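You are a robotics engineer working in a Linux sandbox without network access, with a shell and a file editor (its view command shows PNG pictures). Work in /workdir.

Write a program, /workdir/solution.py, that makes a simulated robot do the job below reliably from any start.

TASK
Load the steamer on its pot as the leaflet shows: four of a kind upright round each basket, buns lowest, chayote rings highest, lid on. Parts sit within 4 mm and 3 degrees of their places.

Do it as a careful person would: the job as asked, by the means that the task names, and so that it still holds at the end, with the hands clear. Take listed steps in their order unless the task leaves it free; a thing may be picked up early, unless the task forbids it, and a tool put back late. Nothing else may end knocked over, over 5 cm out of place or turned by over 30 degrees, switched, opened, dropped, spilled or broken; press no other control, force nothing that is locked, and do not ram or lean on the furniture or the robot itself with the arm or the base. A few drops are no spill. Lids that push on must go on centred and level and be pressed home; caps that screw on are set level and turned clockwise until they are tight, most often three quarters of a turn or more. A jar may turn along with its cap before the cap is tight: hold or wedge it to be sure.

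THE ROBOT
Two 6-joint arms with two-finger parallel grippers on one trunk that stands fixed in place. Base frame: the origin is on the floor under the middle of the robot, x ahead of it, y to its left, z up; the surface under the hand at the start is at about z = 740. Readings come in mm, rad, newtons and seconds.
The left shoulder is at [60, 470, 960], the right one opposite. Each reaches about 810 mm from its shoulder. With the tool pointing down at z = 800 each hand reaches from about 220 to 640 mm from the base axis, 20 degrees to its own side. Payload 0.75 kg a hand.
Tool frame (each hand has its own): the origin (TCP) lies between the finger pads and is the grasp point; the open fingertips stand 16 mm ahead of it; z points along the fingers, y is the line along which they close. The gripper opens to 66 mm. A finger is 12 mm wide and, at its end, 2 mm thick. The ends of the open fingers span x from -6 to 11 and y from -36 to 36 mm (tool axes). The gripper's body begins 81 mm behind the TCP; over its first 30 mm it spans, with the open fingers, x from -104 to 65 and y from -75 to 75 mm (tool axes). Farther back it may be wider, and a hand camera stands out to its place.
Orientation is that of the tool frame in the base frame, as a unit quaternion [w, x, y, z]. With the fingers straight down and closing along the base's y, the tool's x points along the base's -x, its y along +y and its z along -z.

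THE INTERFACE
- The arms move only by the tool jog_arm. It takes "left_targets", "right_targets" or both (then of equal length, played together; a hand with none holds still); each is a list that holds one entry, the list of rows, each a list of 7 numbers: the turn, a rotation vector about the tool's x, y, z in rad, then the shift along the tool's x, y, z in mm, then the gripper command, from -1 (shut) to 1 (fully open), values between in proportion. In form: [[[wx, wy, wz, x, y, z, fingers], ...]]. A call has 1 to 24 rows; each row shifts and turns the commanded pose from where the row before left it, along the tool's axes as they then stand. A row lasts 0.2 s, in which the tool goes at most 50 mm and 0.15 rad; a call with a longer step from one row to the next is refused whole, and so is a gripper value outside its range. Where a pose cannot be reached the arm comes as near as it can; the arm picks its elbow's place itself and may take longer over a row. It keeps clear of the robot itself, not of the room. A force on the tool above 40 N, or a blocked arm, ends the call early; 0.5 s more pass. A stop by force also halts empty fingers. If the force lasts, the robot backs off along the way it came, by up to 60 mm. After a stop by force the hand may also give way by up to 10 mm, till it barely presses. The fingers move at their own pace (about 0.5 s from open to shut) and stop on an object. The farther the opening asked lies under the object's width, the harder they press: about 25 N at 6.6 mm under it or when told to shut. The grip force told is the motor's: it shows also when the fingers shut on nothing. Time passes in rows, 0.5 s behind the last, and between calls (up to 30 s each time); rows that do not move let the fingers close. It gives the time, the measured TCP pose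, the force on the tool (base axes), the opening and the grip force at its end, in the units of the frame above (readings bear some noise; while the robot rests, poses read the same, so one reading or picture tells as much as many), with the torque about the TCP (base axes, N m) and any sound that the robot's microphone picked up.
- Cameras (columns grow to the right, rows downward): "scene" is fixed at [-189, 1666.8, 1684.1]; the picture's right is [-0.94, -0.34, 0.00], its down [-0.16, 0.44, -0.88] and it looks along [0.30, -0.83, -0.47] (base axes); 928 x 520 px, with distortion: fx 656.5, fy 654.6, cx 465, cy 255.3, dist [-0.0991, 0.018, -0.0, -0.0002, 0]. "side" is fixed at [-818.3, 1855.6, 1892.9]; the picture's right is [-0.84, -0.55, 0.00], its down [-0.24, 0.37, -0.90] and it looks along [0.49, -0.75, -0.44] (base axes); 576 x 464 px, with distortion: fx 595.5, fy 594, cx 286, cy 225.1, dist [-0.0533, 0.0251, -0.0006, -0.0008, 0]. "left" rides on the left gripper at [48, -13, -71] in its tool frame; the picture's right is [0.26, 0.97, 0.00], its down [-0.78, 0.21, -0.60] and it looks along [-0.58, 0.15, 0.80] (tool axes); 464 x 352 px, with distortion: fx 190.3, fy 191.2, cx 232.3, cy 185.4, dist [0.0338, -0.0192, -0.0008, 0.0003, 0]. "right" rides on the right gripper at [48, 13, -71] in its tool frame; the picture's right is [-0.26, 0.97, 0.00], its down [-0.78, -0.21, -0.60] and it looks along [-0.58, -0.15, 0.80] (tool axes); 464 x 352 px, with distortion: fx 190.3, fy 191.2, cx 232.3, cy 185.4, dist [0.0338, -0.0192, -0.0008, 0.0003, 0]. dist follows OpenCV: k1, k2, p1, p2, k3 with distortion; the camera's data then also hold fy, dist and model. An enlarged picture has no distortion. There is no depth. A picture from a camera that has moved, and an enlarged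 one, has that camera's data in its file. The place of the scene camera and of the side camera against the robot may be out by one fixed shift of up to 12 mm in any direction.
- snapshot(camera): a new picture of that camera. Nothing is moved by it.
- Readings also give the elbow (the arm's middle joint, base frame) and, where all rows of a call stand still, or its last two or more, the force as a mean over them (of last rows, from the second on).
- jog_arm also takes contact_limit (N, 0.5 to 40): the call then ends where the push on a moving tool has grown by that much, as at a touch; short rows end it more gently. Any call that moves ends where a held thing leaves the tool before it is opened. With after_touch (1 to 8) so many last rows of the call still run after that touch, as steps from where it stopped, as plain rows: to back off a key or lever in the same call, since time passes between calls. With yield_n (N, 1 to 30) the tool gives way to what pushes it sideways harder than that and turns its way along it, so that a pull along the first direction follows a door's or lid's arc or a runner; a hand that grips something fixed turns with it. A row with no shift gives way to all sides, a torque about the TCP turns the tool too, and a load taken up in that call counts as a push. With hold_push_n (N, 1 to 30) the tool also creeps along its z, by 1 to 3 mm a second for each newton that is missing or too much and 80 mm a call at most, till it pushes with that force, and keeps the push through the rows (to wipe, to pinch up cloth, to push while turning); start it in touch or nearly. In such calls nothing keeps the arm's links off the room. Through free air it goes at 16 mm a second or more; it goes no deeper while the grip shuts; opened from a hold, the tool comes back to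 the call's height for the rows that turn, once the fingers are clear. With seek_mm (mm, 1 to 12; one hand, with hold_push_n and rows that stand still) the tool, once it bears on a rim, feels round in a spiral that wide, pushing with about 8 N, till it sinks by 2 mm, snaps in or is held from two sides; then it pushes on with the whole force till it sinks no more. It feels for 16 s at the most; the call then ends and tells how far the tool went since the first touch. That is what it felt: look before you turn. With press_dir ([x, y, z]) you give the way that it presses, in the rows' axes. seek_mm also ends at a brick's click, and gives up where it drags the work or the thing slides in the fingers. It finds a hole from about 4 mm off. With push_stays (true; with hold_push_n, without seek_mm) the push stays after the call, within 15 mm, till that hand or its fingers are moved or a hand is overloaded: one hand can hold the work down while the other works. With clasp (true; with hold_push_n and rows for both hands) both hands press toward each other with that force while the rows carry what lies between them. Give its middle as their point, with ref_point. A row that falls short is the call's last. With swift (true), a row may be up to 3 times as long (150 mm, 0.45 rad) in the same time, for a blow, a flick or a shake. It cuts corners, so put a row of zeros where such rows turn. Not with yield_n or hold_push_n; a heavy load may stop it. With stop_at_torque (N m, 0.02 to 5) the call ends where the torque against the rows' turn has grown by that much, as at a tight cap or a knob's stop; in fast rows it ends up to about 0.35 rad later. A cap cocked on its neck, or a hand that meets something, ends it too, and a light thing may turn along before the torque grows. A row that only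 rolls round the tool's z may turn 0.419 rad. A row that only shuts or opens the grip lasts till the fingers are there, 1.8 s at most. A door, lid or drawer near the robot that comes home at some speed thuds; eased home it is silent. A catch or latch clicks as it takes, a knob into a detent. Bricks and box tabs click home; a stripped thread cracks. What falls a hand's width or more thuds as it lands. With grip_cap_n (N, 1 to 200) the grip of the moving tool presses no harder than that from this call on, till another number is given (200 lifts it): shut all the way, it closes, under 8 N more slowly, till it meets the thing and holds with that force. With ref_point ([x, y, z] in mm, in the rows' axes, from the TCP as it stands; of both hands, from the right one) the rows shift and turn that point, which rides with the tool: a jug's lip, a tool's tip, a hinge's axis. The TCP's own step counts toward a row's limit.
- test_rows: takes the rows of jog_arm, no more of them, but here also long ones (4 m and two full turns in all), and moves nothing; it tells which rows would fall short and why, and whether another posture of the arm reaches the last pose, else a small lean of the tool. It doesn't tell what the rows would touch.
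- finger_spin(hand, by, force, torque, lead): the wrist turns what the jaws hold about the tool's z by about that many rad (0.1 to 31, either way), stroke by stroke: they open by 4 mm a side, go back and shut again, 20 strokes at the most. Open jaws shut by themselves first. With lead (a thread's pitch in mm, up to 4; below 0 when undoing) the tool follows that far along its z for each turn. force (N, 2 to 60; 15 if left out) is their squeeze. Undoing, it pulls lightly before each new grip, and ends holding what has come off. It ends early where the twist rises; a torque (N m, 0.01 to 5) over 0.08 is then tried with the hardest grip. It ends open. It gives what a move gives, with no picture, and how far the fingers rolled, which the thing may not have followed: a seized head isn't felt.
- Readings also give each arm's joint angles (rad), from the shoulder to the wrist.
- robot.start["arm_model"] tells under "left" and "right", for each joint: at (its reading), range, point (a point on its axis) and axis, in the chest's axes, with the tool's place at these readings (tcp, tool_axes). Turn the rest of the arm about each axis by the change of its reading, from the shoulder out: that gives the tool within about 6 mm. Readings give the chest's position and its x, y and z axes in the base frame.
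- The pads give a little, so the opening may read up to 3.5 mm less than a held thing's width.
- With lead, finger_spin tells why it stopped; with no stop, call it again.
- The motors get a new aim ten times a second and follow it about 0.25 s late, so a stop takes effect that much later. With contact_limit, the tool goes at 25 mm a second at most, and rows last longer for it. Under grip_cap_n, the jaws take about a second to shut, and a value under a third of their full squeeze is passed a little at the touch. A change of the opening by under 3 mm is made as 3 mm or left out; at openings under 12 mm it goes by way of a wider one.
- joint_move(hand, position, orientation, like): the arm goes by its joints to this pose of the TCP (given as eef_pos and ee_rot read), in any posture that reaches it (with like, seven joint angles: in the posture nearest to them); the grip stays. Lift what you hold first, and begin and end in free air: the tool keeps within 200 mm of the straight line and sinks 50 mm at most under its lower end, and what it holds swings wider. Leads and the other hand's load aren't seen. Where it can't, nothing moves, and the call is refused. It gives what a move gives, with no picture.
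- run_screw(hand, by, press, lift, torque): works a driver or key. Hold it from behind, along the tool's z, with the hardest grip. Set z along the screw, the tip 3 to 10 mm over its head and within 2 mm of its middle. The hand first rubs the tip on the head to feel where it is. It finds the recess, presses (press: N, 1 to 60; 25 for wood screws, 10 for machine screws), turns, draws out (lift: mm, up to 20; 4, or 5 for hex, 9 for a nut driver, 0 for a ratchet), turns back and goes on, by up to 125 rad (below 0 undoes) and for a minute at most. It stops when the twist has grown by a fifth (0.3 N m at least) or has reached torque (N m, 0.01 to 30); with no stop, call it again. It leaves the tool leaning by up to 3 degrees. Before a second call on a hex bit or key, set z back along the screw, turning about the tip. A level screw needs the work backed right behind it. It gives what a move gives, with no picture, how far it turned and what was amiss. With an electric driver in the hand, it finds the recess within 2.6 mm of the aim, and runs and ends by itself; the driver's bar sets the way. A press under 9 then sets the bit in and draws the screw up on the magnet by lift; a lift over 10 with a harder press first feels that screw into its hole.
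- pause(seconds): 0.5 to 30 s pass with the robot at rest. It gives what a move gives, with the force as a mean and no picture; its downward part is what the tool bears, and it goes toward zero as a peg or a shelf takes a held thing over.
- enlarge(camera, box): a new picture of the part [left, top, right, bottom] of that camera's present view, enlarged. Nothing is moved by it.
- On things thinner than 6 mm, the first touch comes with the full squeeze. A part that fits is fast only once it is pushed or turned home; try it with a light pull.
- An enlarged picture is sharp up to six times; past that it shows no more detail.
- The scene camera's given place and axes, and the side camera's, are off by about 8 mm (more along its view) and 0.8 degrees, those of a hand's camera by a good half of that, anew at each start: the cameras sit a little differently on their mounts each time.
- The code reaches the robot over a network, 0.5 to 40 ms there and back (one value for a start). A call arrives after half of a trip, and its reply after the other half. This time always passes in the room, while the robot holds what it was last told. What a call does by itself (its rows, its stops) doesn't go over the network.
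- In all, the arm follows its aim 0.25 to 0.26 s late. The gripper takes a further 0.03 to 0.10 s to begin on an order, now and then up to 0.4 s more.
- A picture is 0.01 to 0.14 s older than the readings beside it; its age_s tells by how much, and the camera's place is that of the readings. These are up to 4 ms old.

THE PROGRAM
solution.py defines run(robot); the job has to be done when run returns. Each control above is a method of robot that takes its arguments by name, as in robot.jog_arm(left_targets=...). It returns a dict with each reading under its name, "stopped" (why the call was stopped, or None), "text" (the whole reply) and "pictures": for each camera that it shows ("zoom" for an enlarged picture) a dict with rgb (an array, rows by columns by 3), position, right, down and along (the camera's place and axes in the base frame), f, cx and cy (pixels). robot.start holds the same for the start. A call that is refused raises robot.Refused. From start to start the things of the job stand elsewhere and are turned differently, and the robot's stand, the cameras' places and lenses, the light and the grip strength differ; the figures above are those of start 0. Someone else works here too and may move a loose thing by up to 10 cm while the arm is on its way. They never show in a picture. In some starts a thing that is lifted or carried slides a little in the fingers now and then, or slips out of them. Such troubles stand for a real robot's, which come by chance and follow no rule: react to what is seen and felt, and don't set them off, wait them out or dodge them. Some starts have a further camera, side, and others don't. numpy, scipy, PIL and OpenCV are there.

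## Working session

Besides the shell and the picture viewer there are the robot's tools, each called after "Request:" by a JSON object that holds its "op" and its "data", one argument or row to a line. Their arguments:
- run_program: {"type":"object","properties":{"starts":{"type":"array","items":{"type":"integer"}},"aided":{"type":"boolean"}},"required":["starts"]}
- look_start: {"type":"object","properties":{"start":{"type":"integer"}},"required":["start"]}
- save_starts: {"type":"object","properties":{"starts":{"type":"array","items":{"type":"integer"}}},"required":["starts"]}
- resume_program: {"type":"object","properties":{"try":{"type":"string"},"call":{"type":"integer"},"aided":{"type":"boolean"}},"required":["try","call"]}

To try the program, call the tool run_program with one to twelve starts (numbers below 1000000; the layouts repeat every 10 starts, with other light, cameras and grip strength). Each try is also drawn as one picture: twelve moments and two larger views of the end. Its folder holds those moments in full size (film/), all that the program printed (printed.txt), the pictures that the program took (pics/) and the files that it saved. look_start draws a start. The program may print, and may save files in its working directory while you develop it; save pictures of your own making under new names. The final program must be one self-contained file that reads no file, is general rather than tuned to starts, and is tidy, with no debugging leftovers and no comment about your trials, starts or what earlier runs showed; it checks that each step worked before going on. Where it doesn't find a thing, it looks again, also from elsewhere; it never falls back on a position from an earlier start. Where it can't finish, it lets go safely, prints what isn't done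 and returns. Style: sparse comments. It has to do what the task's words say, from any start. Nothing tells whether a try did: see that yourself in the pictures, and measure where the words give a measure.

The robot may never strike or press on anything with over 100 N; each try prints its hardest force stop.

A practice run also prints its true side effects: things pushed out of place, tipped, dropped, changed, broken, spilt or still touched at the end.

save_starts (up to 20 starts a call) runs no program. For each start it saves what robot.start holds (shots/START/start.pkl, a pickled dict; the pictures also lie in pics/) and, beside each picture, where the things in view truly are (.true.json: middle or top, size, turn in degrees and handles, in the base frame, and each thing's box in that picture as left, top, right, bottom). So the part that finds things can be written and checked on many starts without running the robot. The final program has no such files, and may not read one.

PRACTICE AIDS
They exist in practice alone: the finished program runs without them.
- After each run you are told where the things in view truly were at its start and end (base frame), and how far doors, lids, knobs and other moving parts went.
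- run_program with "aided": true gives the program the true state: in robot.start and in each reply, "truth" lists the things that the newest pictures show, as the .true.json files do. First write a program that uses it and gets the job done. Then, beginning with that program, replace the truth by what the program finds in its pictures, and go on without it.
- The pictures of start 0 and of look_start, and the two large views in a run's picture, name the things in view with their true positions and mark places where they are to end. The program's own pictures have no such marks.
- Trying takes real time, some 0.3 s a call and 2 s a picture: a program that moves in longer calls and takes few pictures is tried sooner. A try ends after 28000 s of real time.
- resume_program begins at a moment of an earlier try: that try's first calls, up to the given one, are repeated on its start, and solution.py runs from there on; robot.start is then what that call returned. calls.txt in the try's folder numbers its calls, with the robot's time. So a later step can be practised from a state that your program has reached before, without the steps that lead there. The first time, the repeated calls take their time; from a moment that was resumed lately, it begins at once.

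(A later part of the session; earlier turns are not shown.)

Request:
{"op": "run_program", "data": {
  "starts": [150,151,152,153,154,155,156,157,158,159],
  "aided": true
}}

```text
start 150: the program ran to its end; ended at 446 s after 286 calls; force stops 0; side effects: none; picture: runs/025_start150/film.png
truly, at the start (base frame, mm): small steamer pot middle [466.0, 78.0, 775.0], turned -11.0 degrees; small bamboo basket middle [334.0, 336.0, 778.0], turned -91.0 degrees; white bun middle [497.0, -170.0, 765.0], turned -8.0 degrees; white bun middle [281.0, -222.0, 765.0], turned 173.0 degrees; white bun middle [612.0, -219.0, 755.0], turned 43.0 degrees; white bun middle [439.0, -378.0, 765.0], turned 111.0 degrees; small bamboo basket middle [500.0, 334.0, 778.0], turned -66.0 degrees; yellow pork dumpling middle [570.0, -282.0, 766.0], turned 102.0 degrees; yellow pork dumpling middle [488.0, -292.0, 766.0], turned 87.0 degrees; yellow pork dumpling middle [351.0, -378.0, 766.0], turned 97.0 degrees; yellow pork dumpling middle [536.0, -364.0, 766.0], turned -62.0 degrees; small bamboo basket middle [336.0, 502.0, 778.0], turned -41.0 degrees; stuffed chayote ring middle [464.0, -73.0, 763.0], turned 30.0 degrees; stuffed chayote ring middle [284.0, -98.0, 763.0], turned -69.0 degrees; stuffed chayote ring middle [343.0, -181.0, 763.0], turned -39.0 degrees; stuffed chayote ring middle [278.0, -407.0, 758.0], turned 35.0 degrees
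truly, at the end (base frame, mm): small steamer pot middle [466.0, 78.0, 775.0], turned -11.0 degrees; small bamboo basket middle [464.0, 78.0, 830.0], turned -11.0 degrees; white bun middle [497.0, -170.0, 765.0], turned -8.0 degrees; white bun middle [281.0, -222.0, 765.0], turned 173.0 degrees; white bun middle [612.0, -219.0, 755.0], turned 43.0 degrees; white bun middle [439.0, -378.0, 765.0], turned 111.0 degrees; small bamboo basket middle [464.0, 76.0, 878.0], turned 168.0 degrees; yellow pork dumpling middle [570.0, -282.0, 766.0], turned 102.0 degrees; yellow pork dumpling middle [488.0, -292.0, 766.0], turned 87.0 degrees; yellow pork dumpling middle [351.0, -378.0, 766.0], turned 97.0 degrees; yellow pork dumpling middle [536.0, -364.0, 766.0], turned -62.0 degrees; small bamboo basket middle [464.0, 76.0, 926.0], turned -11.0 degrees; stuffed chayote ring middle [464.0, -73.0, 763.0], turned 30.0 degrees; stuffed chayote ring middle [284.0, -98.0, 763.0], turned -69.0 degrees; stuffed chayote ring middle [343.0, -181.0, 763.0], turned -39.0 degrees; stuffed chayote ring middle [278.0, -407.0, 758.0], turned 35.0 degrees
T 127 chaos
A basket has slipped out of the left hand.
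T 203 chaos
A lid has slipped out of the left hand.
T 223 chaos
A lid has slipped out of the left hand.
T 241 chaos
A lid has slipped out of the left hand.
The steamer is loaded.

start 151: the program ran to its end; ended at 771 s after 409 calls; force stops 0; side effects: none; picture: runs/025_start151/film.png
truly, at the start (base frame, mm): small steamer pot middle [481.0, 23.0, 775.0], turned -91.0 degrees; small bamboo basket middle [341.0, 272.0, 778.0], turned -95.0 degrees; white bun middle [285.0, -293.0, 765.0], turned 163.0 degrees; white bun middle [329.0, -111.0, 765.0], turned -103.0 degrees; white bun middle [367.0, -305.0, 765.0], turned -165.0 degrees; white bun middle [374.0, -429.0, 765.0], turned 20.0 degrees; small bamboo basket middle [506.0, 259.0, 778.0], turned -70.0 degrees; yellow pork dumpling middle [580.0, -348.0, 766.0], turned 34.0 degrees; yellow pork dumpling middle [447.0, -401.0, 766.0], turned 78.0 degrees; yellow pork dumpling middle [566.0, -262.0, 766.0], turned -92.0 degrees; yellow pork dumpling middle [512.0, -226.0, 766.0], turned -78.0 degrees; small bamboo basket middle [354.0, 437.0, 778.0], turned -45.0 degrees; stuffed chayote ring middle [417.0, -164.0, 763.0], turned -110.0 degrees; stuffed chayote ring middle [342.0, -367.0, 763.0], turned 104.0 degrees; stuffed chayote ring middle [260.0, -379.0, 759.0], turned 135.0 degrees; stuffed chayote ring middle [558.0, -148.0, 763.0], turned 55.0 degrees
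truly, at the end (base frame, mm): small steamer pot middle [481.0, 23.0, 775.0], turned -91.0 degrees; small bamboo basket middle [480.0, 23.0, 830.0], turned 89.0 degrees; white bun middle [285.0, -293.0, 765.0], turned 163.0 degrees; white bun middle [329.0, -111.0, 765.0], turned -103.0 degrees; white bun middle [367.0, -305.0, 765.0], turned -165.0 degrees; white bun middle [374.0, -429.0, 765.0], turned 20.0 degrees; small bamboo basket middle [481.0, 24.0, 878.0], turned -91.0 degrees; yellow pork dumpling middle [580.0, -348.0, 766.0], turned 34.0 degrees; yellow pork dumpling middle [447.0, -401.0, 766.0], turned 78.0 degrees; yellow pork dumpling middle [566.0, -262.0, 766.0], turned -92.0 degrees; yellow pork dumpling middle [512.0, -226.0, 766.0], turned -78.0 degrees; small bamboo basket middle [480.0, 23.0, 926.0], turned 89.0 degrees; stuffed chayote ring middle [417.0, -164.0, 763.0], turned -110.0 degrees; stuffed chayote ring middle [342.0, -367.0, 763.0], turned 104.0 degrees; stuffed chayote ring middle [260.0, -379.0, 759.0], turned 135.0 degrees; stuffed chayote ring middle [558.0, -148.0, 763.0], turned 55.0 degrees
T 153 chaos
A basket has slipped out of the left hand.
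T 170 chaos
A basket has slipped out of the left hand.
T 236 the lid does not sit right
T 253 chaos
A lid has slipped out of the left hand.
T 263 a lid is not where it was
T 324 no lid was found
T 348 a lid is not where it was
T 406 a lid is not where it was
Stopped because a lid is not where it was. Not done: put on the lid.

start 152: the program ran to its end; ended at 715 s after 461 calls; force stops 0; side effects: none; picture: runs/025_start152/film.png
truly, at the start (base frame, mm): small steamer pot middle [508.0, 93.0, 775.0], turned -107.0 degrees; small bamboo basket middle [380.0, 347.0, 778.0], turned -93.0 degrees; white bun middle [430.0, -92.0, 765.0], turned -92.0 degrees; white bun middle [331.0, -317.0, 765.0], turned 137.0 degrees; white bun middle [627.0, -209.0, 765.0], turned 148.0 degrees; white bun middle [365.0, -392.0, 759.0], turned -112.0 degrees; small bamboo basket middle [546.0, 339.0, 778.0], turned -68.0 degrees; yellow pork dumpling middle [335.0, -255.0, 766.0], turned 37.0 degrees; yellow pork dumpling middle [457.0, -365.0, 766.0], turned 83.0 degrees; yellow pork dumpling middle [431.0, -217.0, 766.0], turned 102.0 degrees; yellow pork dumpling middle [541.0, -198.0, 766.0], turned 34.0 degrees; small bamboo basket middle [347.0, 514.0, 778.0], turned 86.0 degrees; stuffed chayote ring middle [652.0, -288.0, 758.0], turned -57.0 degrees; stuffed chayote ring middle [324.0, -189.0, 763.0], turned 45.0 degrees; stuffed chayote ring middle [552.0, -335.0, 763.0], turned 97.0 degrees; stuffed chayote ring middle [483.0, -90.0, 763.0], turned 79.0 degrees
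truly, at the end (base frame, mm): small steamer pot middle [508.0, 93.0, 775.0], turned -107.0 degrees; small bamboo basket middle [507.0, 93.0, 830.0], turned -106.0 degrees; white bun middle [430.0, -92.0, 765.0], turned -92.0 degrees; white bun middle [331.0, -317.0, 765.0], turned 137.0 degrees; white bun middle [627.0, -209.0, 765.0], turned 148.0 degrees; white bun middle [365.0, -392.0, 759.0], turned -112.0 degrees; small bamboo basket middle [509.0, 94.0, 878.0], turned -107.0 degrees; yellow pork dumpling middle [335.0, -255.0, 766.0], turned 37.0 degrees; yellow pork dumpling middle [457.0, -365.0, 766.0], turned 83.0 degrees; yellow pork dumpling middle [431.0, -217.0, 766.0], turned 102.0 degrees; yellow pork dumpling middle [541.0, -198.0, 766.0], turned 34.0 degrees; small bamboo basket middle [509.0, 93.0, 926.0], turned -107.0 degrees; stuffed chayote ring middle [652.0, -288.0, 758.0], turned -57.0 degrees; stuffed chayote ring middle [324.0, -189.0, 763.0], turned 45.0 degrees; stuffed chayote ring middle [552.0, -335.0, 763.0], turned 97.0 degrees; stuffed chayote ring middle [483.0, -90.0, 763.0], turned 79.0 degrees
T 84 chaos
A basket has slipped out of the left hand.
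T 102 chaos
A basket has slipped out of the left hand.
T 123 chaos
A basket has slipped out of the left hand.
T 133 a basket has been moved
T 150 chaos
A basket has slipped out of the left hand.
T 169 chaos
A basket has slipped out of the left hand.
T 189 chaos
A basket has slipped out of the left hand.
T 253 chaos
A basket has slipped out of the left hand.
T 310 chaos
A basket has slipped out of the left hand.
T 363 chaos
A lid has slipped out of the left hand.
T 382 chaos
A lid has slipped out of the left hand.
T 401 chaos
A lid has slipped out of the left hand.
T 421 chaos
A lid has slipped out of the left hand.
The steamer is loaded.

start 153: the program ran to its end; ended at 896 s after 449 calls; force stops 0; side effects: none; picture: runs/025_start153/film.png
truly, at the start (base frame, mm): small steamer pot middle [554.0, 121.0, 775.0], turned -88.0 degrees; small bamboo basket middle [441.0, 363.0, 778.0], turned -93.0 degrees; white bun middle [430.0, -171.0, 765.0], turned 2.0 degrees; white bun middle [494.0, -362.0, 755.0], turned 121.0 degrees; white bun middle [381.0, -310.0, 765.0], turned -86.0 degrees; white bun middle [437.0, -60.0, 765.0], turned 100.0 degrees; small bamboo basket middle [607.0, 355.0, 778.0], turned -68.0 degrees; yellow pork dumpling middle [334.0, -154.0, 755.0], turned -93.0 degrees; yellow pork dumpling middle [675.0, -93.0, 766.0], turned 75.0 degrees; yellow pork dumpling middle [574.0, -257.0, 766.0], turned 137.0 degrees; yellow pork dumpling middle [397.0, -1.0, 756.0], turned -97.0 degrees; small bamboo basket middle [438.0, 597.0, 778.0], turned 177.0 degrees; stuffed chayote ring middle [511.0, -282.0, 763.0], turned -133.0 degrees; stuffed chayote ring middle [528.0, -182.0, 763.0], turned -102.0 degrees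; stuffed chayote ring middle [686.0, -199.0, 763.0], turned 76.0 degrees; stuffed chayote ring middle [644.0, -301.0, 763.0], turned 155.0 degrees
truly, at the end (base frame, mm): small steamer pot middle [554.0, 121.0, 775.0], turned -88.0 degrees; small bamboo basket middle [553.0, 121.0, 830.0], turned -87.0 degrees; white bun middle [430.0, -171.0, 765.0], turned 2.0 degrees; white bun middle [494.0, -362.0, 755.0], turned 121.0 degrees; white bun middle [381.0, -310.0, 765.0], turned -86.0 degrees; white bun middle [437.0, -60.0, 765.0], turned 100.0 degrees; small bamboo basket middle [551.0, 122.0, 878.0], turned -88.0 degrees; yellow pork dumpling middle [334.0, -154.0, 755.0], turned -93.0 degrees; yellow pork dumpling middle [675.0, -93.0, 766.0], turned 75.0 degrees; yellow pork dumpling middle [574.0, -257.0, 766.0], turned 137.0 degrees; yellow pork dumpling middle [397.0, -1.0, 756.0], turned -97.0 degrees; small bamboo basket middle [551.0, 122.0, 926.0], turned -87.0 degrees; stuffed chayote ring middle [511.0, -282.0, 763.0], turned -133.0 degrees; stuffed chayote ring middle [528.0, -182.0, 763.0], turned -102.0 degrees; stuffed chayote ring middle [686.0, -199.0, 763.0], turned 76.0 degrees; stuffed chayote ring middle [644.0, -301.0, 763.0], turned 155.0 degrees
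T 146 chaos
T 157 a basket has been moved
T 175 chaos
A basket has slipped out of the left hand.
T 228 chaos
A lid has slipped out of the left hand.
T 239 a lid is not where it was
T 294 no lid was found
T 342 a lid is not where it was
T 402 a lid is not where it was
T 446 a lid is not where it was
Stopped because a lid is not where it was. Not done: put on the lid.

start 154: the program ran to its end; ended at 738 s after 424 calls; force stops 0; side effects: st lid is still touched; picture: runs/025_start154/film.png
truly, at the start (base frame, mm): small steamer pot middle [481.0, 135.0, 775.0], turned 76.0 degrees; small bamboo basket middle [351.0, 384.0, 778.0], turned -92.0 degrees; white bun middle [292.0, -116.0, 765.0], turned 166.0 degrees; white bun middle [281.0, -46.0, 765.0], turned -158.0 degrees; white bun middle [323.0, -175.0, 765.0], turned 37.0 degrees; white bun middle [630.0, -95.0, 753.0], turned 115.0 degrees; small bamboo basket middle [517.0, 379.0, 778.0], turned -67.0 degrees; yellow pork dumpling middle [447.0, -21.0, 766.0], turned 92.0 degrees; yellow pork dumpling middle [284.0, -252.0, 766.0], turned 152.0 degrees; yellow pork dumpling middle [497.0, -375.0, 755.0], turned -174.0 degrees; yellow pork dumpling middle [523.0, -165.0, 766.0], turned 77.0 degrees; small bamboo basket middle [356.0, 550.0, 778.0], turned -42.0 degrees; stuffed chayote ring middle [420.0, -105.0, 763.0], turned 104.0 degrees; stuffed chayote ring middle [355.0, -291.0, 763.0], turned -93.0 degrees; stuffed chayote ring middle [610.0, -216.0, 753.0], turned 74.0 degrees; stuffed chayote ring middle [425.0, -176.0, 763.0], turned 172.0 degrees
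truly, at the end (base frame, mm): small steamer pot middle [481.0, 135.0, 775.0], turned 76.0 degrees; small bamboo basket middle [480.0, 136.0, 830.0], turned 76.0 degrees; white bun middle [292.0, -116.0, 765.0], turned 166.0 degrees; white bun middle [281.0, -46.0, 765.0], turned -158.0 degrees; white bun middle [323.0, -175.0, 765.0], turned 37.0 degrees; white bun middle [630.0, -95.0, 753.0], turned 115.0 degrees; small bamboo basket middle [480.0, 136.0, 878.0], turned -104.0 degrees; yellow pork dumpling middle [447.0, -21.0, 766.0], turned 92.0 degrees; yellow pork dumpling middle [284.0, -252.0, 766.0], turned 152.0 degrees; yellow pork dumpling middle [497.0, -375.0, 755.0], turned -174.0 degrees; yellow pork dumpling middle [523.0, -165.0, 766.0], turned 77.0 degrees; small bamboo basket middle [478.0, 136.0, 926.0], turned 76.0 degrees; stuffed chayote ring middle [420.0, -105.0, 763.0], turned 104.0 degrees; stuffed chayote ring middle [355.0, -291.0, 763.0], turned -93.0 degrees; stuffed chayote ring middle [610.0, -216.0, 753.0], turned 74.0 degrees; stuffed chayote ring middle [425.0, -176.0, 763.0], turned 172.0 degrees
T 125 chaos
A basket has slipped out of the left hand.
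T 145 chaos
A basket has slipped out of the left hand.
T 198 chaos
A basket has slipped out of the left hand.
T 205 a basket has been moved
T 219 chaos
A basket has slipped out of the left hand.
T 270 chaos
A lid has slipped out of the left hand.
T 293 chaos
A lid has slipped out of the left hand.
T 305 a lid is not where it was
T 361 no lid was found
T 422 no lid was found
Stopped because no lid was found. Not done: put on the lid.

start 155: the program ran to its end; ended at 619 s after 381 calls; force stops 0; side effects: st lid was dropped, not set down; st basket2 was dropped, not set down; picture: runs/025_start155/film.png
truly, at the start (base frame, mm): small steamer pot middle [493.0, 39.0, 775.0], turned -173.0 degrees; small bamboo basket middle [398.0, 280.0, 778.0], turned -91.0 degrees; white bun middle [507.0, -159.0, 765.0], turned -1.0 degrees; white bun middle [326.0, -461.0, 755.0], turned -33.0 degrees; white bun middle [623.0, -200.0, 765.0], turned 142.0 degrees; white bun middle [457.0, -429.0, 765.0], turned -151.0 degrees; small bamboo basket middle [564.0, 276.0, 778.0], turned -66.0 degrees; yellow pork dumpling middle [345.0, -343.0, 766.0], turned -171.0 degrees; yellow pork dumpling middle [466.0, -371.0, 766.0], turned 128.0 degrees; yellow pork dumpling middle [332.0, -76.0, 755.0], turned -10.0 degrees; yellow pork dumpling middle [324.0, -280.0, 766.0], turned -169.0 degrees; small bamboo basket middle [402.0, 446.0, 778.0], turned -41.0 degrees; stuffed chayote ring middle [675.0, -264.0, 757.0], turned 91.0 degrees; stuffed chayote ring middle [345.0, -163.0, 763.0], turned 108.0 degrees; stuffed chayote ring middle [617.0, -424.0, 763.0], turned 95.0 degrees; stuffed chayote ring middle [585.0, -307.0, 763.0], turned -19.0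 degrees
truly, at the end (base frame, mm): small steamer pot middle [493.0, 39.0, 775.0], turned -173.0 degrees; small bamboo basket middle [492.0, 39.0, 830.0], turned -172.0 degrees; white bun middle [507.0, -159.0, 765.0], turned -1.0 degrees; white bun middle [326.0, -461.0, 755.0], turned -33.0 degrees; white bun middle [623.0, -200.0, 765.0], turned 142.0 degrees; white bun middle [457.0, -429.0, 765.0], turned -151.0 degrees; small bamboo basket middle [492.0, 38.0, 878.0], turned -172.0 degrees; yellow pork dumpling middle [345.0, -343.0, 766.0], turned -171.0 degrees; yellow pork dumpling middle [466.0, -371.0, 766.0], turned 128.0 degrees; yellow pork dumpling middle [332.0, -76.0, 755.0], turned -10.0 degrees; yellow pork dumpling middle [324.0, -280.0, 766.0], turned -169.0 degrees; small bamboo basket middle [491.0, 39.0, 926.0], turned -172.0 degrees; stuffed chayote ring middle [675.0, -264.0, 757.0], turned 91.0 degrees; stuffed chayote ring middle [345.0, -163.0, 763.0], turned 108.0 degrees; stuffed chayote ring middle [617.0, -424.0, 763.0], turned 95.0 degrees; stuffed chayote ring middle [585.0, -307.0, 763.0], turned -19.0 degrees
T 129 chaos
T 147 a basket is not where it was
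T 152 a basket has been moved
T 201 chaos
A basket has slipped out of the left hand.
T 245 a lid is not where it was
T 249 a lid has been moved
T 262 chaos
A lid has slipped out of the left hand.
T 282 chaos
A lid has slipped out of the left hand.
T 295 a lid is not where it was
T 311 chaos
A lid has slipped out of the left hand.
T 332 chaos
A lid has slipped out of the left hand.
T 353 chaos
A lid has slipped out of the left hand.
T 374 chaos
A lid has slipped out of the left hand.
Stopped because chaos. Not done: put on the lid.

start 156: the program ran to its end; ended at 632 s after 369 calls; force stops 0; side effects: none; picture: runs/025_start156/film.png
truly, at the start (base frame, mm): small steamer pot middle [542.0, -19.0, 775.0], turned -90.0 degrees; small bamboo basket middle [387.0, 203.0, 778.0], turned -88.0 degrees; white bun middle [650.0, -438.0, 765.0], turned 86.0 degrees; white bun middle [370.0, -254.0, 765.0], turned 1.0 degrees; white bun middle [488.0, -381.0, 765.0], turned -137.0 degrees; white bun middle [543.0, -474.0, 765.0], turned 61.0 degrees; small bamboo basket middle [553.0, 208.0, 778.0], turned -63.0 degrees; yellow pork dumpling middle [332.0, -142.0, 755.0], turned 6.0 degrees; yellow pork dumpling middle [551.0, -390.0, 766.0], turned -19.0 degrees; yellow pork dumpling middle [434.0, -219.0, 766.0], turned 30.0 degrees; yellow pork dumpling middle [615.0, -529.0, 755.0], turned -5.0 degrees; small bamboo basket middle [352.0, 378.0, 778.0], turned 88.0 degrees; stuffed chayote ring middle [627.0, -356.0, 763.0], turned 58.0 degrees; stuffed chayote ring middle [337.0, -469.0, 763.0], turned 26.0 degrees; stuffed chayote ring middle [520.0, -181.0, 763.0], turned 75.0 degrees; stuffed chayote ring middle [629.0, -214.0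, 763.0], turned -159.0 degrees
truly, at the end (base frame, mm): small steamer pot middle [506.0, -38.0, 775.0], turned -92.0 degrees; small bamboo basket middle [663.0, 13.0, 814.0], turned 167.0 degrees; white bun middle [650.0, -438.0, 765.0], turned 86.0 degrees; white bun middle [370.0, -254.0, 765.0], turned 1.0 degrees; white bun middle [488.0, -381.0, 765.0], turned -137.0 degrees; white bun middle [543.0, -474.0, 765.0], turned 61.0 degrees; small bamboo basket middle [673.0, 63.0, 815.0], turned -12.0 degrees; yellow pork dumpling middle [332.0, -142.0, 755.0], turned 6.0 degrees; yellow pork dumpling middle [551.0, -390.0, 766.0], turned -19.0 degrees; yellow pork dumpling middle [434.0, -219.0, 766.0], turned 30.0 degrees; yellow pork dumpling middle [615.0, -529.0, 755.0], turned -5.0 degrees; small bamboo basket middle [682.0, 110.0, 815.0], turned -12.0 degrees; stuffed chayote ring middle [627.0, -356.0, 763.0], turned 58.0 degrees; stuffed chayote ring middle [337.0, -469.0, 763.0], turned 26.0 degrees; stuffed chayote ring middle [520.0, -181.0, 763.0], turned 75.0 degrees; stuffed chayote ring middle [629.0, -214.0, 763.0], turned -159.0 degrees
T 107 chaos
A basket has slipped out of the left hand.
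T 248 the steamer was not found
T 262 the steamer was not found
T 275 the steamer was not found
T 291 the steamer was not found
T 306 the steamer was not found
T 321 the steamer was not found
T 335 the steamer was not found
T 351 the steamer was not found
T 367 the steamer was not found
Stopped because the steamer was not found. Not done: put on the lid.

start 157: the program ran to its end; ended at 567 s after 325 calls; force stops 0; side effects: none; picture: runs/025_start157/film.png
truly, at the start (base frame, mm): small steamer pot middle [389.0, 103.0, 775.0], turned -6.0 degrees; small bamboo basket middle [351.0, 358.0, 778.0], turned -94.0 degrees; white bun middle [313.0, -24.0, 765.0], turned -179.0 degrees; white bun middle [586.0, -45.0, 765.0], turned -167.0 degrees; white bun middle [375.0, -388.0, 753.0], turned -63.0 degrees; white bun middle [254.0, -181.0, 755.0], turned -139.0 degrees; small bamboo basket middle [516.0, 346.0, 778.0], turned -69.0 degrees; yellow pork dumpling middle [367.0, -173.0, 766.0], turned 28.0 degrees; yellow pork dumpling middle [420.0, -81.0, 766.0], turned 126.0 degrees; yellow pork dumpling middle [633.0, -152.0, 755.0], turned 85.0 degrees; yellow pork dumpling middle [432.0, -326.0, 766.0], turned -92.0 degrees; small bamboo basket middle [363.0, 523.0, 778.0], turned -44.0 degrees; stuffed chayote ring middle [299.0, -108.0, 763.0], turned 33.0 degrees; stuffed chayote ring middle [234.0, -344.0, 757.0], turned -94.0 degrees; stuffed chayote ring middle [462.0, -216.0, 763.0], turned -20.0 degrees; stuffed chayote ring middle [571.0, -328.0, 763.0], turned -31.0 degrees
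truly, at the end (base frame, mm): small steamer pot middle [389.0, 103.0, 775.0], turned -6.0 degrees; small bamboo basket middle [388.0, 102.0, 830.0], turned 174.0 degrees; white bun middle [313.0, -24.0, 765.0], turned -179.0 degrees; white bun middle [586.0, -45.0, 765.0], turned -167.0 degrees; white bun middle [375.0, -388.0, 753.0], turned -63.0 degrees; white bun middle [254.0, -181.0, 755.0], turned -139.0 degrees; small bamboo basket middle [312.0, 184.0, 817.0], turned -155.0 degrees; yellow pork dumpling middle [367.0, -173.0, 766.0], turned 28.0 degrees; yellow pork dumpling middle [420.0, -81.0, 766.0], turned 126.0 degrees; yellow pork dumpling middle [633.0, -152.0, 755.0], turned 85.0 degrees; yellow pork dumpling middle [432.0, -326.0, 766.0], turned -92.0 degrees; small bamboo basket middle [370.0, 342.0, 778.0], turned -129.0 degrees; stuffed chayote ring middle [299.0, -108.0, 763.0], turned 33.0 degrees; stuffed chayote ring middle [234.0, -344.0, 757.0], turned -94.0 degrees; stuffed chayote ring middle [462.0, -216.0, 763.0], turned -20.0 degrees; stuffed chayote ring middle [571.0, -328.0, 763.0], turned -31.0 degrees
T 90 chaos
A basket has slipped out of the left hand.
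T 111 chaos
A basket has slipped out of the left hand.
T 134 chaos
A basket has slipped out of the left hand.
T 144 a basket has been moved
T 148 a basket has been moved
T 152 a basket has been moved
T 156 a basket has been moved
T 205 chaos
A basket has slipped out of the left hand.
T 222 the left arm was stopped in row 8 (left hand): the held thing left the tool; the commanded
A basket has slipped out of the left hand.
T 229 a basket has been moved
T 245 chaos
A basket has slipped out of the left hand.
T 266 chaos
A basket has slipped out of the left hand.
T 279 a basket is not where it was
T 294 chaos
A basket has slipped out of the left hand.
T 314 chaos
A basket has slipped out of the left hand.
T 324 a basket has been moved
Stopped because a basket has been moved. Not done: put on the basket for the dumplings; set four dumplings round it; put on the basket for the chayotes; set four chayotes round it; put on the lid.

start 158: the program ran to its end; ended at 551 s after 330 calls; force stops 0; side effects: st basket2 on the floor; picture: runs/025_start158/film.png
truly, at the start (base frame, mm): small steamer pot middle [474.0, 22.0, 775.0], turned -3.0 degrees; small bamboo basket middle [397.0, 238.0, 778.0], turned -96.0 degrees; white bun middle [494.0, -510.0, 755.0], turned 111.0 degrees; white bun middle [405.0, -328.0, 765.0], turned 174.0 degrees; white bun middle [339.0, -359.0, 765.0], turned -155.0 degrees; white bun middle [482.0, -395.0, 765.0], turned -47.0 degrees; small bamboo basket middle [562.0, 219.0, 778.0], turned -71.0 degrees; yellow pork dumpling middle [627.0, -246.0, 766.0], turned -131.0 degrees; yellow pork dumpling middle [562.0, -346.0, 766.0], turned -10.0 degrees; yellow pork dumpling middle [546.0, -529.0, 755.0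], turned 176.0 degrees; yellow pork dumpling middle [305.0, -226.0, 756.0], turned -75.0 degrees; small bamboo basket middle [415.0, 403.0, 778.0], turned -46.0 degrees; stuffed chayote ring middle [614.0, -178.0, 763.0], turned -172.0 degrees; stuffed chayote ring middle [518.0, -232.0, 763.0], turned -179.0 degrees; stuffed chayote ring middle [308.0, -419.0, 759.0], turned -160.0 degrees; stuffed chayote ring middle [323.0, -503.0, 759.0], turned -162.0 degrees
truly, at the end (base frame, mm): small steamer pot middle [474.0, 22.0, 775.0], turned -3.0 degrees; small bamboo basket middle [475.0, 21.0, 830.0], turned 177.0 degrees; white bun middle [494.0, -510.0, 755.0], turned 111.0 degrees; white bun middle [405.0, -328.0, 765.0], turned 174.0 degrees; white bun middle [339.0, -359.0, 765.0], turned -155.0 degrees; white bun middle [482.0, -395.0, 765.0], turned -47.0 degrees; small bamboo basket middle [477.0, 20.0, 878.0], turned 177.0 degrees; yellow pork dumpling middle [627.0, -246.0, 766.0], turned -131.0 degrees; yellow pork dumpling middle [562.0, -346.0, 766.0], turned -10.0 degrees; yellow pork dumpling middle [546.0, -529.0, 755.0], turned 176.0 degrees; yellow pork dumpling middle [305.0, -226.0, 756.0], turned -75.0 degrees; small bamboo basket middle [611.0, -198.0, 28.0], turned 27.0 degrees; stuffed chayote ring middle [614.0, -178.0, 763.0], turned -172.0 degrees; stuffed chayote ring middle [518.0, -232.0, 763.0], turned -179.0 degrees; stuffed chayote ring middle [308.0, -419.0, 759.0], turned -160.0 degrees; stuffed chayote ring middle [323.0, -503.0, 759.0], turned -162.0 degrees
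T 84 chaos
A basket has slipped out of the left hand.
T 101 chaos
T 112 a basket has been moved
T 162 chaos
A basket has slipped out of the left hand.
T 218 chaos
T 226 in recovery the left arm was out of reach
T 237 a basket has been moved
T 256 chaos
A basket has slipped out of the left hand.
T 266 a basket has been moved
T 270 a basket has been moved
T 286 chaos
A basket has slipped out of the left hand.
T 297 a basket has been moved
T 316 chaos
T 325 in recovery chaos
A basket has slipped out of the left hand.
Stopped because chaos. Not done: put on the basket for the chayotes; set four chayotes round it; put on the lid.

start 159: the program ran to its end; ended at 612 s after 360 calls; force stops 0; side effects: none; picture: runs/025_start159/film.png
truly, at the start (base frame, mm): small steamer pot middle [481.0, -34.0, 775.0], turned 9.0 degrees; small bamboo basket middle [381.0, 214.0, 778.0], turned -93.0 degrees; white bun middle [292.0, -443.0, 759.0], turned 94.0 degrees; white bun middle [505.0, -493.0, 765.0], turned 9.0 degrees; white bun middle [402.0, -239.0, 765.0], turned 96.0 degrees; white bun middle [402.0, -483.0, 765.0], turned 174.0 degrees; small bamboo basket middle [547.0, 206.0, 778.0], turned -68.0 degrees; yellow pork dumpling middle [638.0, -251.0, 766.0], turned -70.0 degrees; yellow pork dumpling middle [668.0, -442.0, 755.0], turned -88.0 degrees; yellow pork dumpling middle [341.0, -503.0, 756.0], turned 160.0 degrees; yellow pork dumpling middle [489.0, -411.0, 766.0], turned -168.0 degrees; small bamboo basket middle [356.0, 455.0, 775.0], turned 3.0 degrees; stuffed chayote ring middle [652.0, -312.0, 759.0], turned 108.0 degrees; stuffed chayote ring middle [553.0, -261.0, 763.0], turned -93.0 degrees; stuffed chayote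 ring middle [419.0, -342.0, 763.0], turned -103.0 degrees; stuffed chayote ring middle [589.0, -495.0, 763.0], turned -177.0 degrees
truly, at the end (base frame, mm): small steamer pot middle [481.0, -34.0, 775.0], turned 9.0 degrees; small bamboo basket middle [480.0, -35.0, 830.0], turned -171.0 degrees; white bun middle [292.0, -443.0, 759.0], turned 94.0 degrees; white bun middle [505.0, -493.0, 765.0], turned 9.0 degrees; white bun middle [402.0, -239.0, 765.0], turned 96.0 degrees; white bun middle [402.0, -483.0, 765.0], turned 174.0 degrees; small bamboo basket middle [481.0, -34.0, 878.0], turned -170.0 degrees; yellow pork dumpling middle [638.0, -251.0, 766.0], turned -70.0 degrees; yellow pork dumpling middle [668.0, -442.0, 755.0], turned -88.0 degrees; yellow pork dumpling middle [341.0, -503.0, 756.0], turned 160.0 degrees; yellow pork dumpling middle [489.0, -411.0, 766.0], turned -168.0 degrees; small bamboo basket middle [454.0, 13.0, 931.0], turned -171.0 degrees; stuffed chayote ring middle [652.0, -312.0, 759.0], turned 108.0 degrees; stuffed chayote ring middle [553.0, -261.0, 763.0], turned -93.0 degrees; stuffed chayote ring middle [419.0, -342.0, 763.0], turned -103.0 degrees; stuffed chayote ring middle [589.0, -495.0, 763.0], turned -177.0 degrees
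T 91 chaos
A basket has slipped out of the left hand.
T 109 chaos
A basket has slipped out of the left hand.
T 162 chaos
A basket has slipped out of the left hand.
T 169 a basket has been moved
T 189 chaos
A basket has slipped out of the left hand.
T 242 a basket has been moved
T 256 chaos
A basket has slipped out of the left hand.
T 263 a basket has been moved
T 285 chaos
A basket has slipped out of the left hand.
T 299 a basket is not where it was
T 357 no basket was found
Stopped because no basket was found. Not done: put on the basket for the chayotes; set four chayotes round it; put on the lid.
```

```bash
cd /workdir; ls; ls src dev; wc -l src/*.py; ls runs | tail -15; cat dev/show.py; cat /tmp/z9.py
```

```text
__pycache__
dev
mosaic.py
pics
rect.py
runs
shots
solution.py
src
start0
tab.py
v
dev:
acc.py
an1.py
an2.py
an3.py
an4.py
base0.py
build.sh
chaos.py
cook.py
ev.py
exp0.py
exp1.py
exp2.py
exp3.py
exp4.py
exp5.py
keys.py
kin0.py
kinds.pkl
load.py
nofood.py
probe.py
rel.py
rim0.py
served.pkl
served_cases.pkl
show.py
spy.py
stk.py
sub.py
truepose.py

src:
a_geo.py
b_view.py
c_a_ware.py
c_b_food.py
d_calib.py
e_arm.py
f_scene.py
g_ware.py
h_food.py
i_job.py
   217 src/a_geo.py
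   230 src/b_view.py
   202 src/c_a_ware.py
   248 src/c_b_food.py
    91 src/d_calib.py
   327 src/e_arm.py
   326 src/f_scene.py
   307 src/g_ware.py
   306 src/h_food.py
   145 src/i_job.py
  2399 total
024_start137
024_start138
024_start139
024_start140
024_start141
025_start150
025_start151
025_start152
025_start153
025_start154
025_start155
025_start156
025_start157
025_start158
025_start159
exec(open('/workdir/dev/load.py').read())
def T(x): return Thing(**x) if isinstance(x,dict) and 'kind' in x else x
def fmt(x):
    x=T(x)
    if isinstance(x,Thing): return '%s%s y%.1f t%.1f'%(x.kind[:3],x.at.round(1),np.degrees(x.yaw),np.degrees(x.tilt))
    if isinstance(x,(list,tuple)): return '['+', '.join(fmt(i) for i in x)+']'
    if isinstance(x,dict): return 'grip'+str(x['p'].round())+str(x['R'][:,2].round(2))
    if isinstance(x,float): return '%.2f'%x
    return str(x)
def last_pic(d,n): return max(i for i in range(n) if d['log'][i][0] in('snapshot','enlarge'))
def overlay(v,things):
    im=v.rgb.clip(0,255).astype(np.uint8).copy()
    for t,col in zip(things,[(255,0,0),(0,255,0),(0,0,255),(255,255,0)]):
        t=T(t)
        if not isinstance(t,Thing): continue
        if t.kind in FOODS:
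            P=np.concatenate([circle(t.at+z*t.axes[:,2],r,40,t.axes[:,2]) for r,z in FOODS[t.kind].profile]);cv2.polylines(im,[cv2.convexHull(v.project(P).round().astype(np.int32))],True,col,1);dots(im,v.project(t.at+14*t.axes[:,2]),col,2)
        else: dots(im,v.project(circle(t.at,72,120,t.axes[:,2])),col,1)
    return im
def show(run,notes,cols=3,name='a',scale=.9):
    d=spy(run);M={s:cal_of(d,s) for s in('left','right')};ims=[]
    for n in notes(d) if callable(notes) else notes:
        if isinstance(n,int): k,things=n,[]
        else: k,things=last_pic(d,n[0]),[x for x in n[2:] if x is None or isinstance(x,dict)]
        v=view_at(d,k,M[d['log'][k][1]['camera']]);im=overlay(v,things);cv2.putText(im,'%s %d %s'%(run[4:],k,d['log'][k][1]['camera'][0]),(3,16),0,.55,(255,0,255),2);ims.append(im)
    if name: sheet(ims,cols,name,scale)
    return ims
def notes(run,a=0,b=1e9,skip=('cal','world')):
    for n in spy(run)['notes']:
        if a<=n[0]<=b and n[1] not in skip: print(n[0],*[fmt(x) for x in n[1:]])
if __name__=='__main__' and len(sys.argv)>1: notes(sys.argv[1],*[int(x) for x in sys.argv[2:4]])
exec(open('/workdir/dev/ev.py').read().split("if __name__=='__main__':\n  for run")[0])
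run,a,b,word=sys.argv[1],int(sys.argv[2]),int(sys.argv[3]),sys.argv[4]
d=spy(run);tr=dict(truths(d))
for i in range(a,b):
    name,k,r=d['log'][i]
    s=''
    if isinstance(r,dict):
        for side in('left','right'):
            if side+'_targets' in k or k.get('hand')==side: s+='%s %s w%.1f F%s %s'%(side[0],np.round(r[side+'_eef_pos']),r[side+'_gripper_width'],r[side+'_ft_force'],r.get('stopped') or '')
    print(i,name,s,[(t['centre'],t['yaw'],t['tilt']) for t in tr.get(i,[]) if word in t['name'] and (len(sys.argv)<6 or t['centre'][2]>float(sys.argv[5]))])
```

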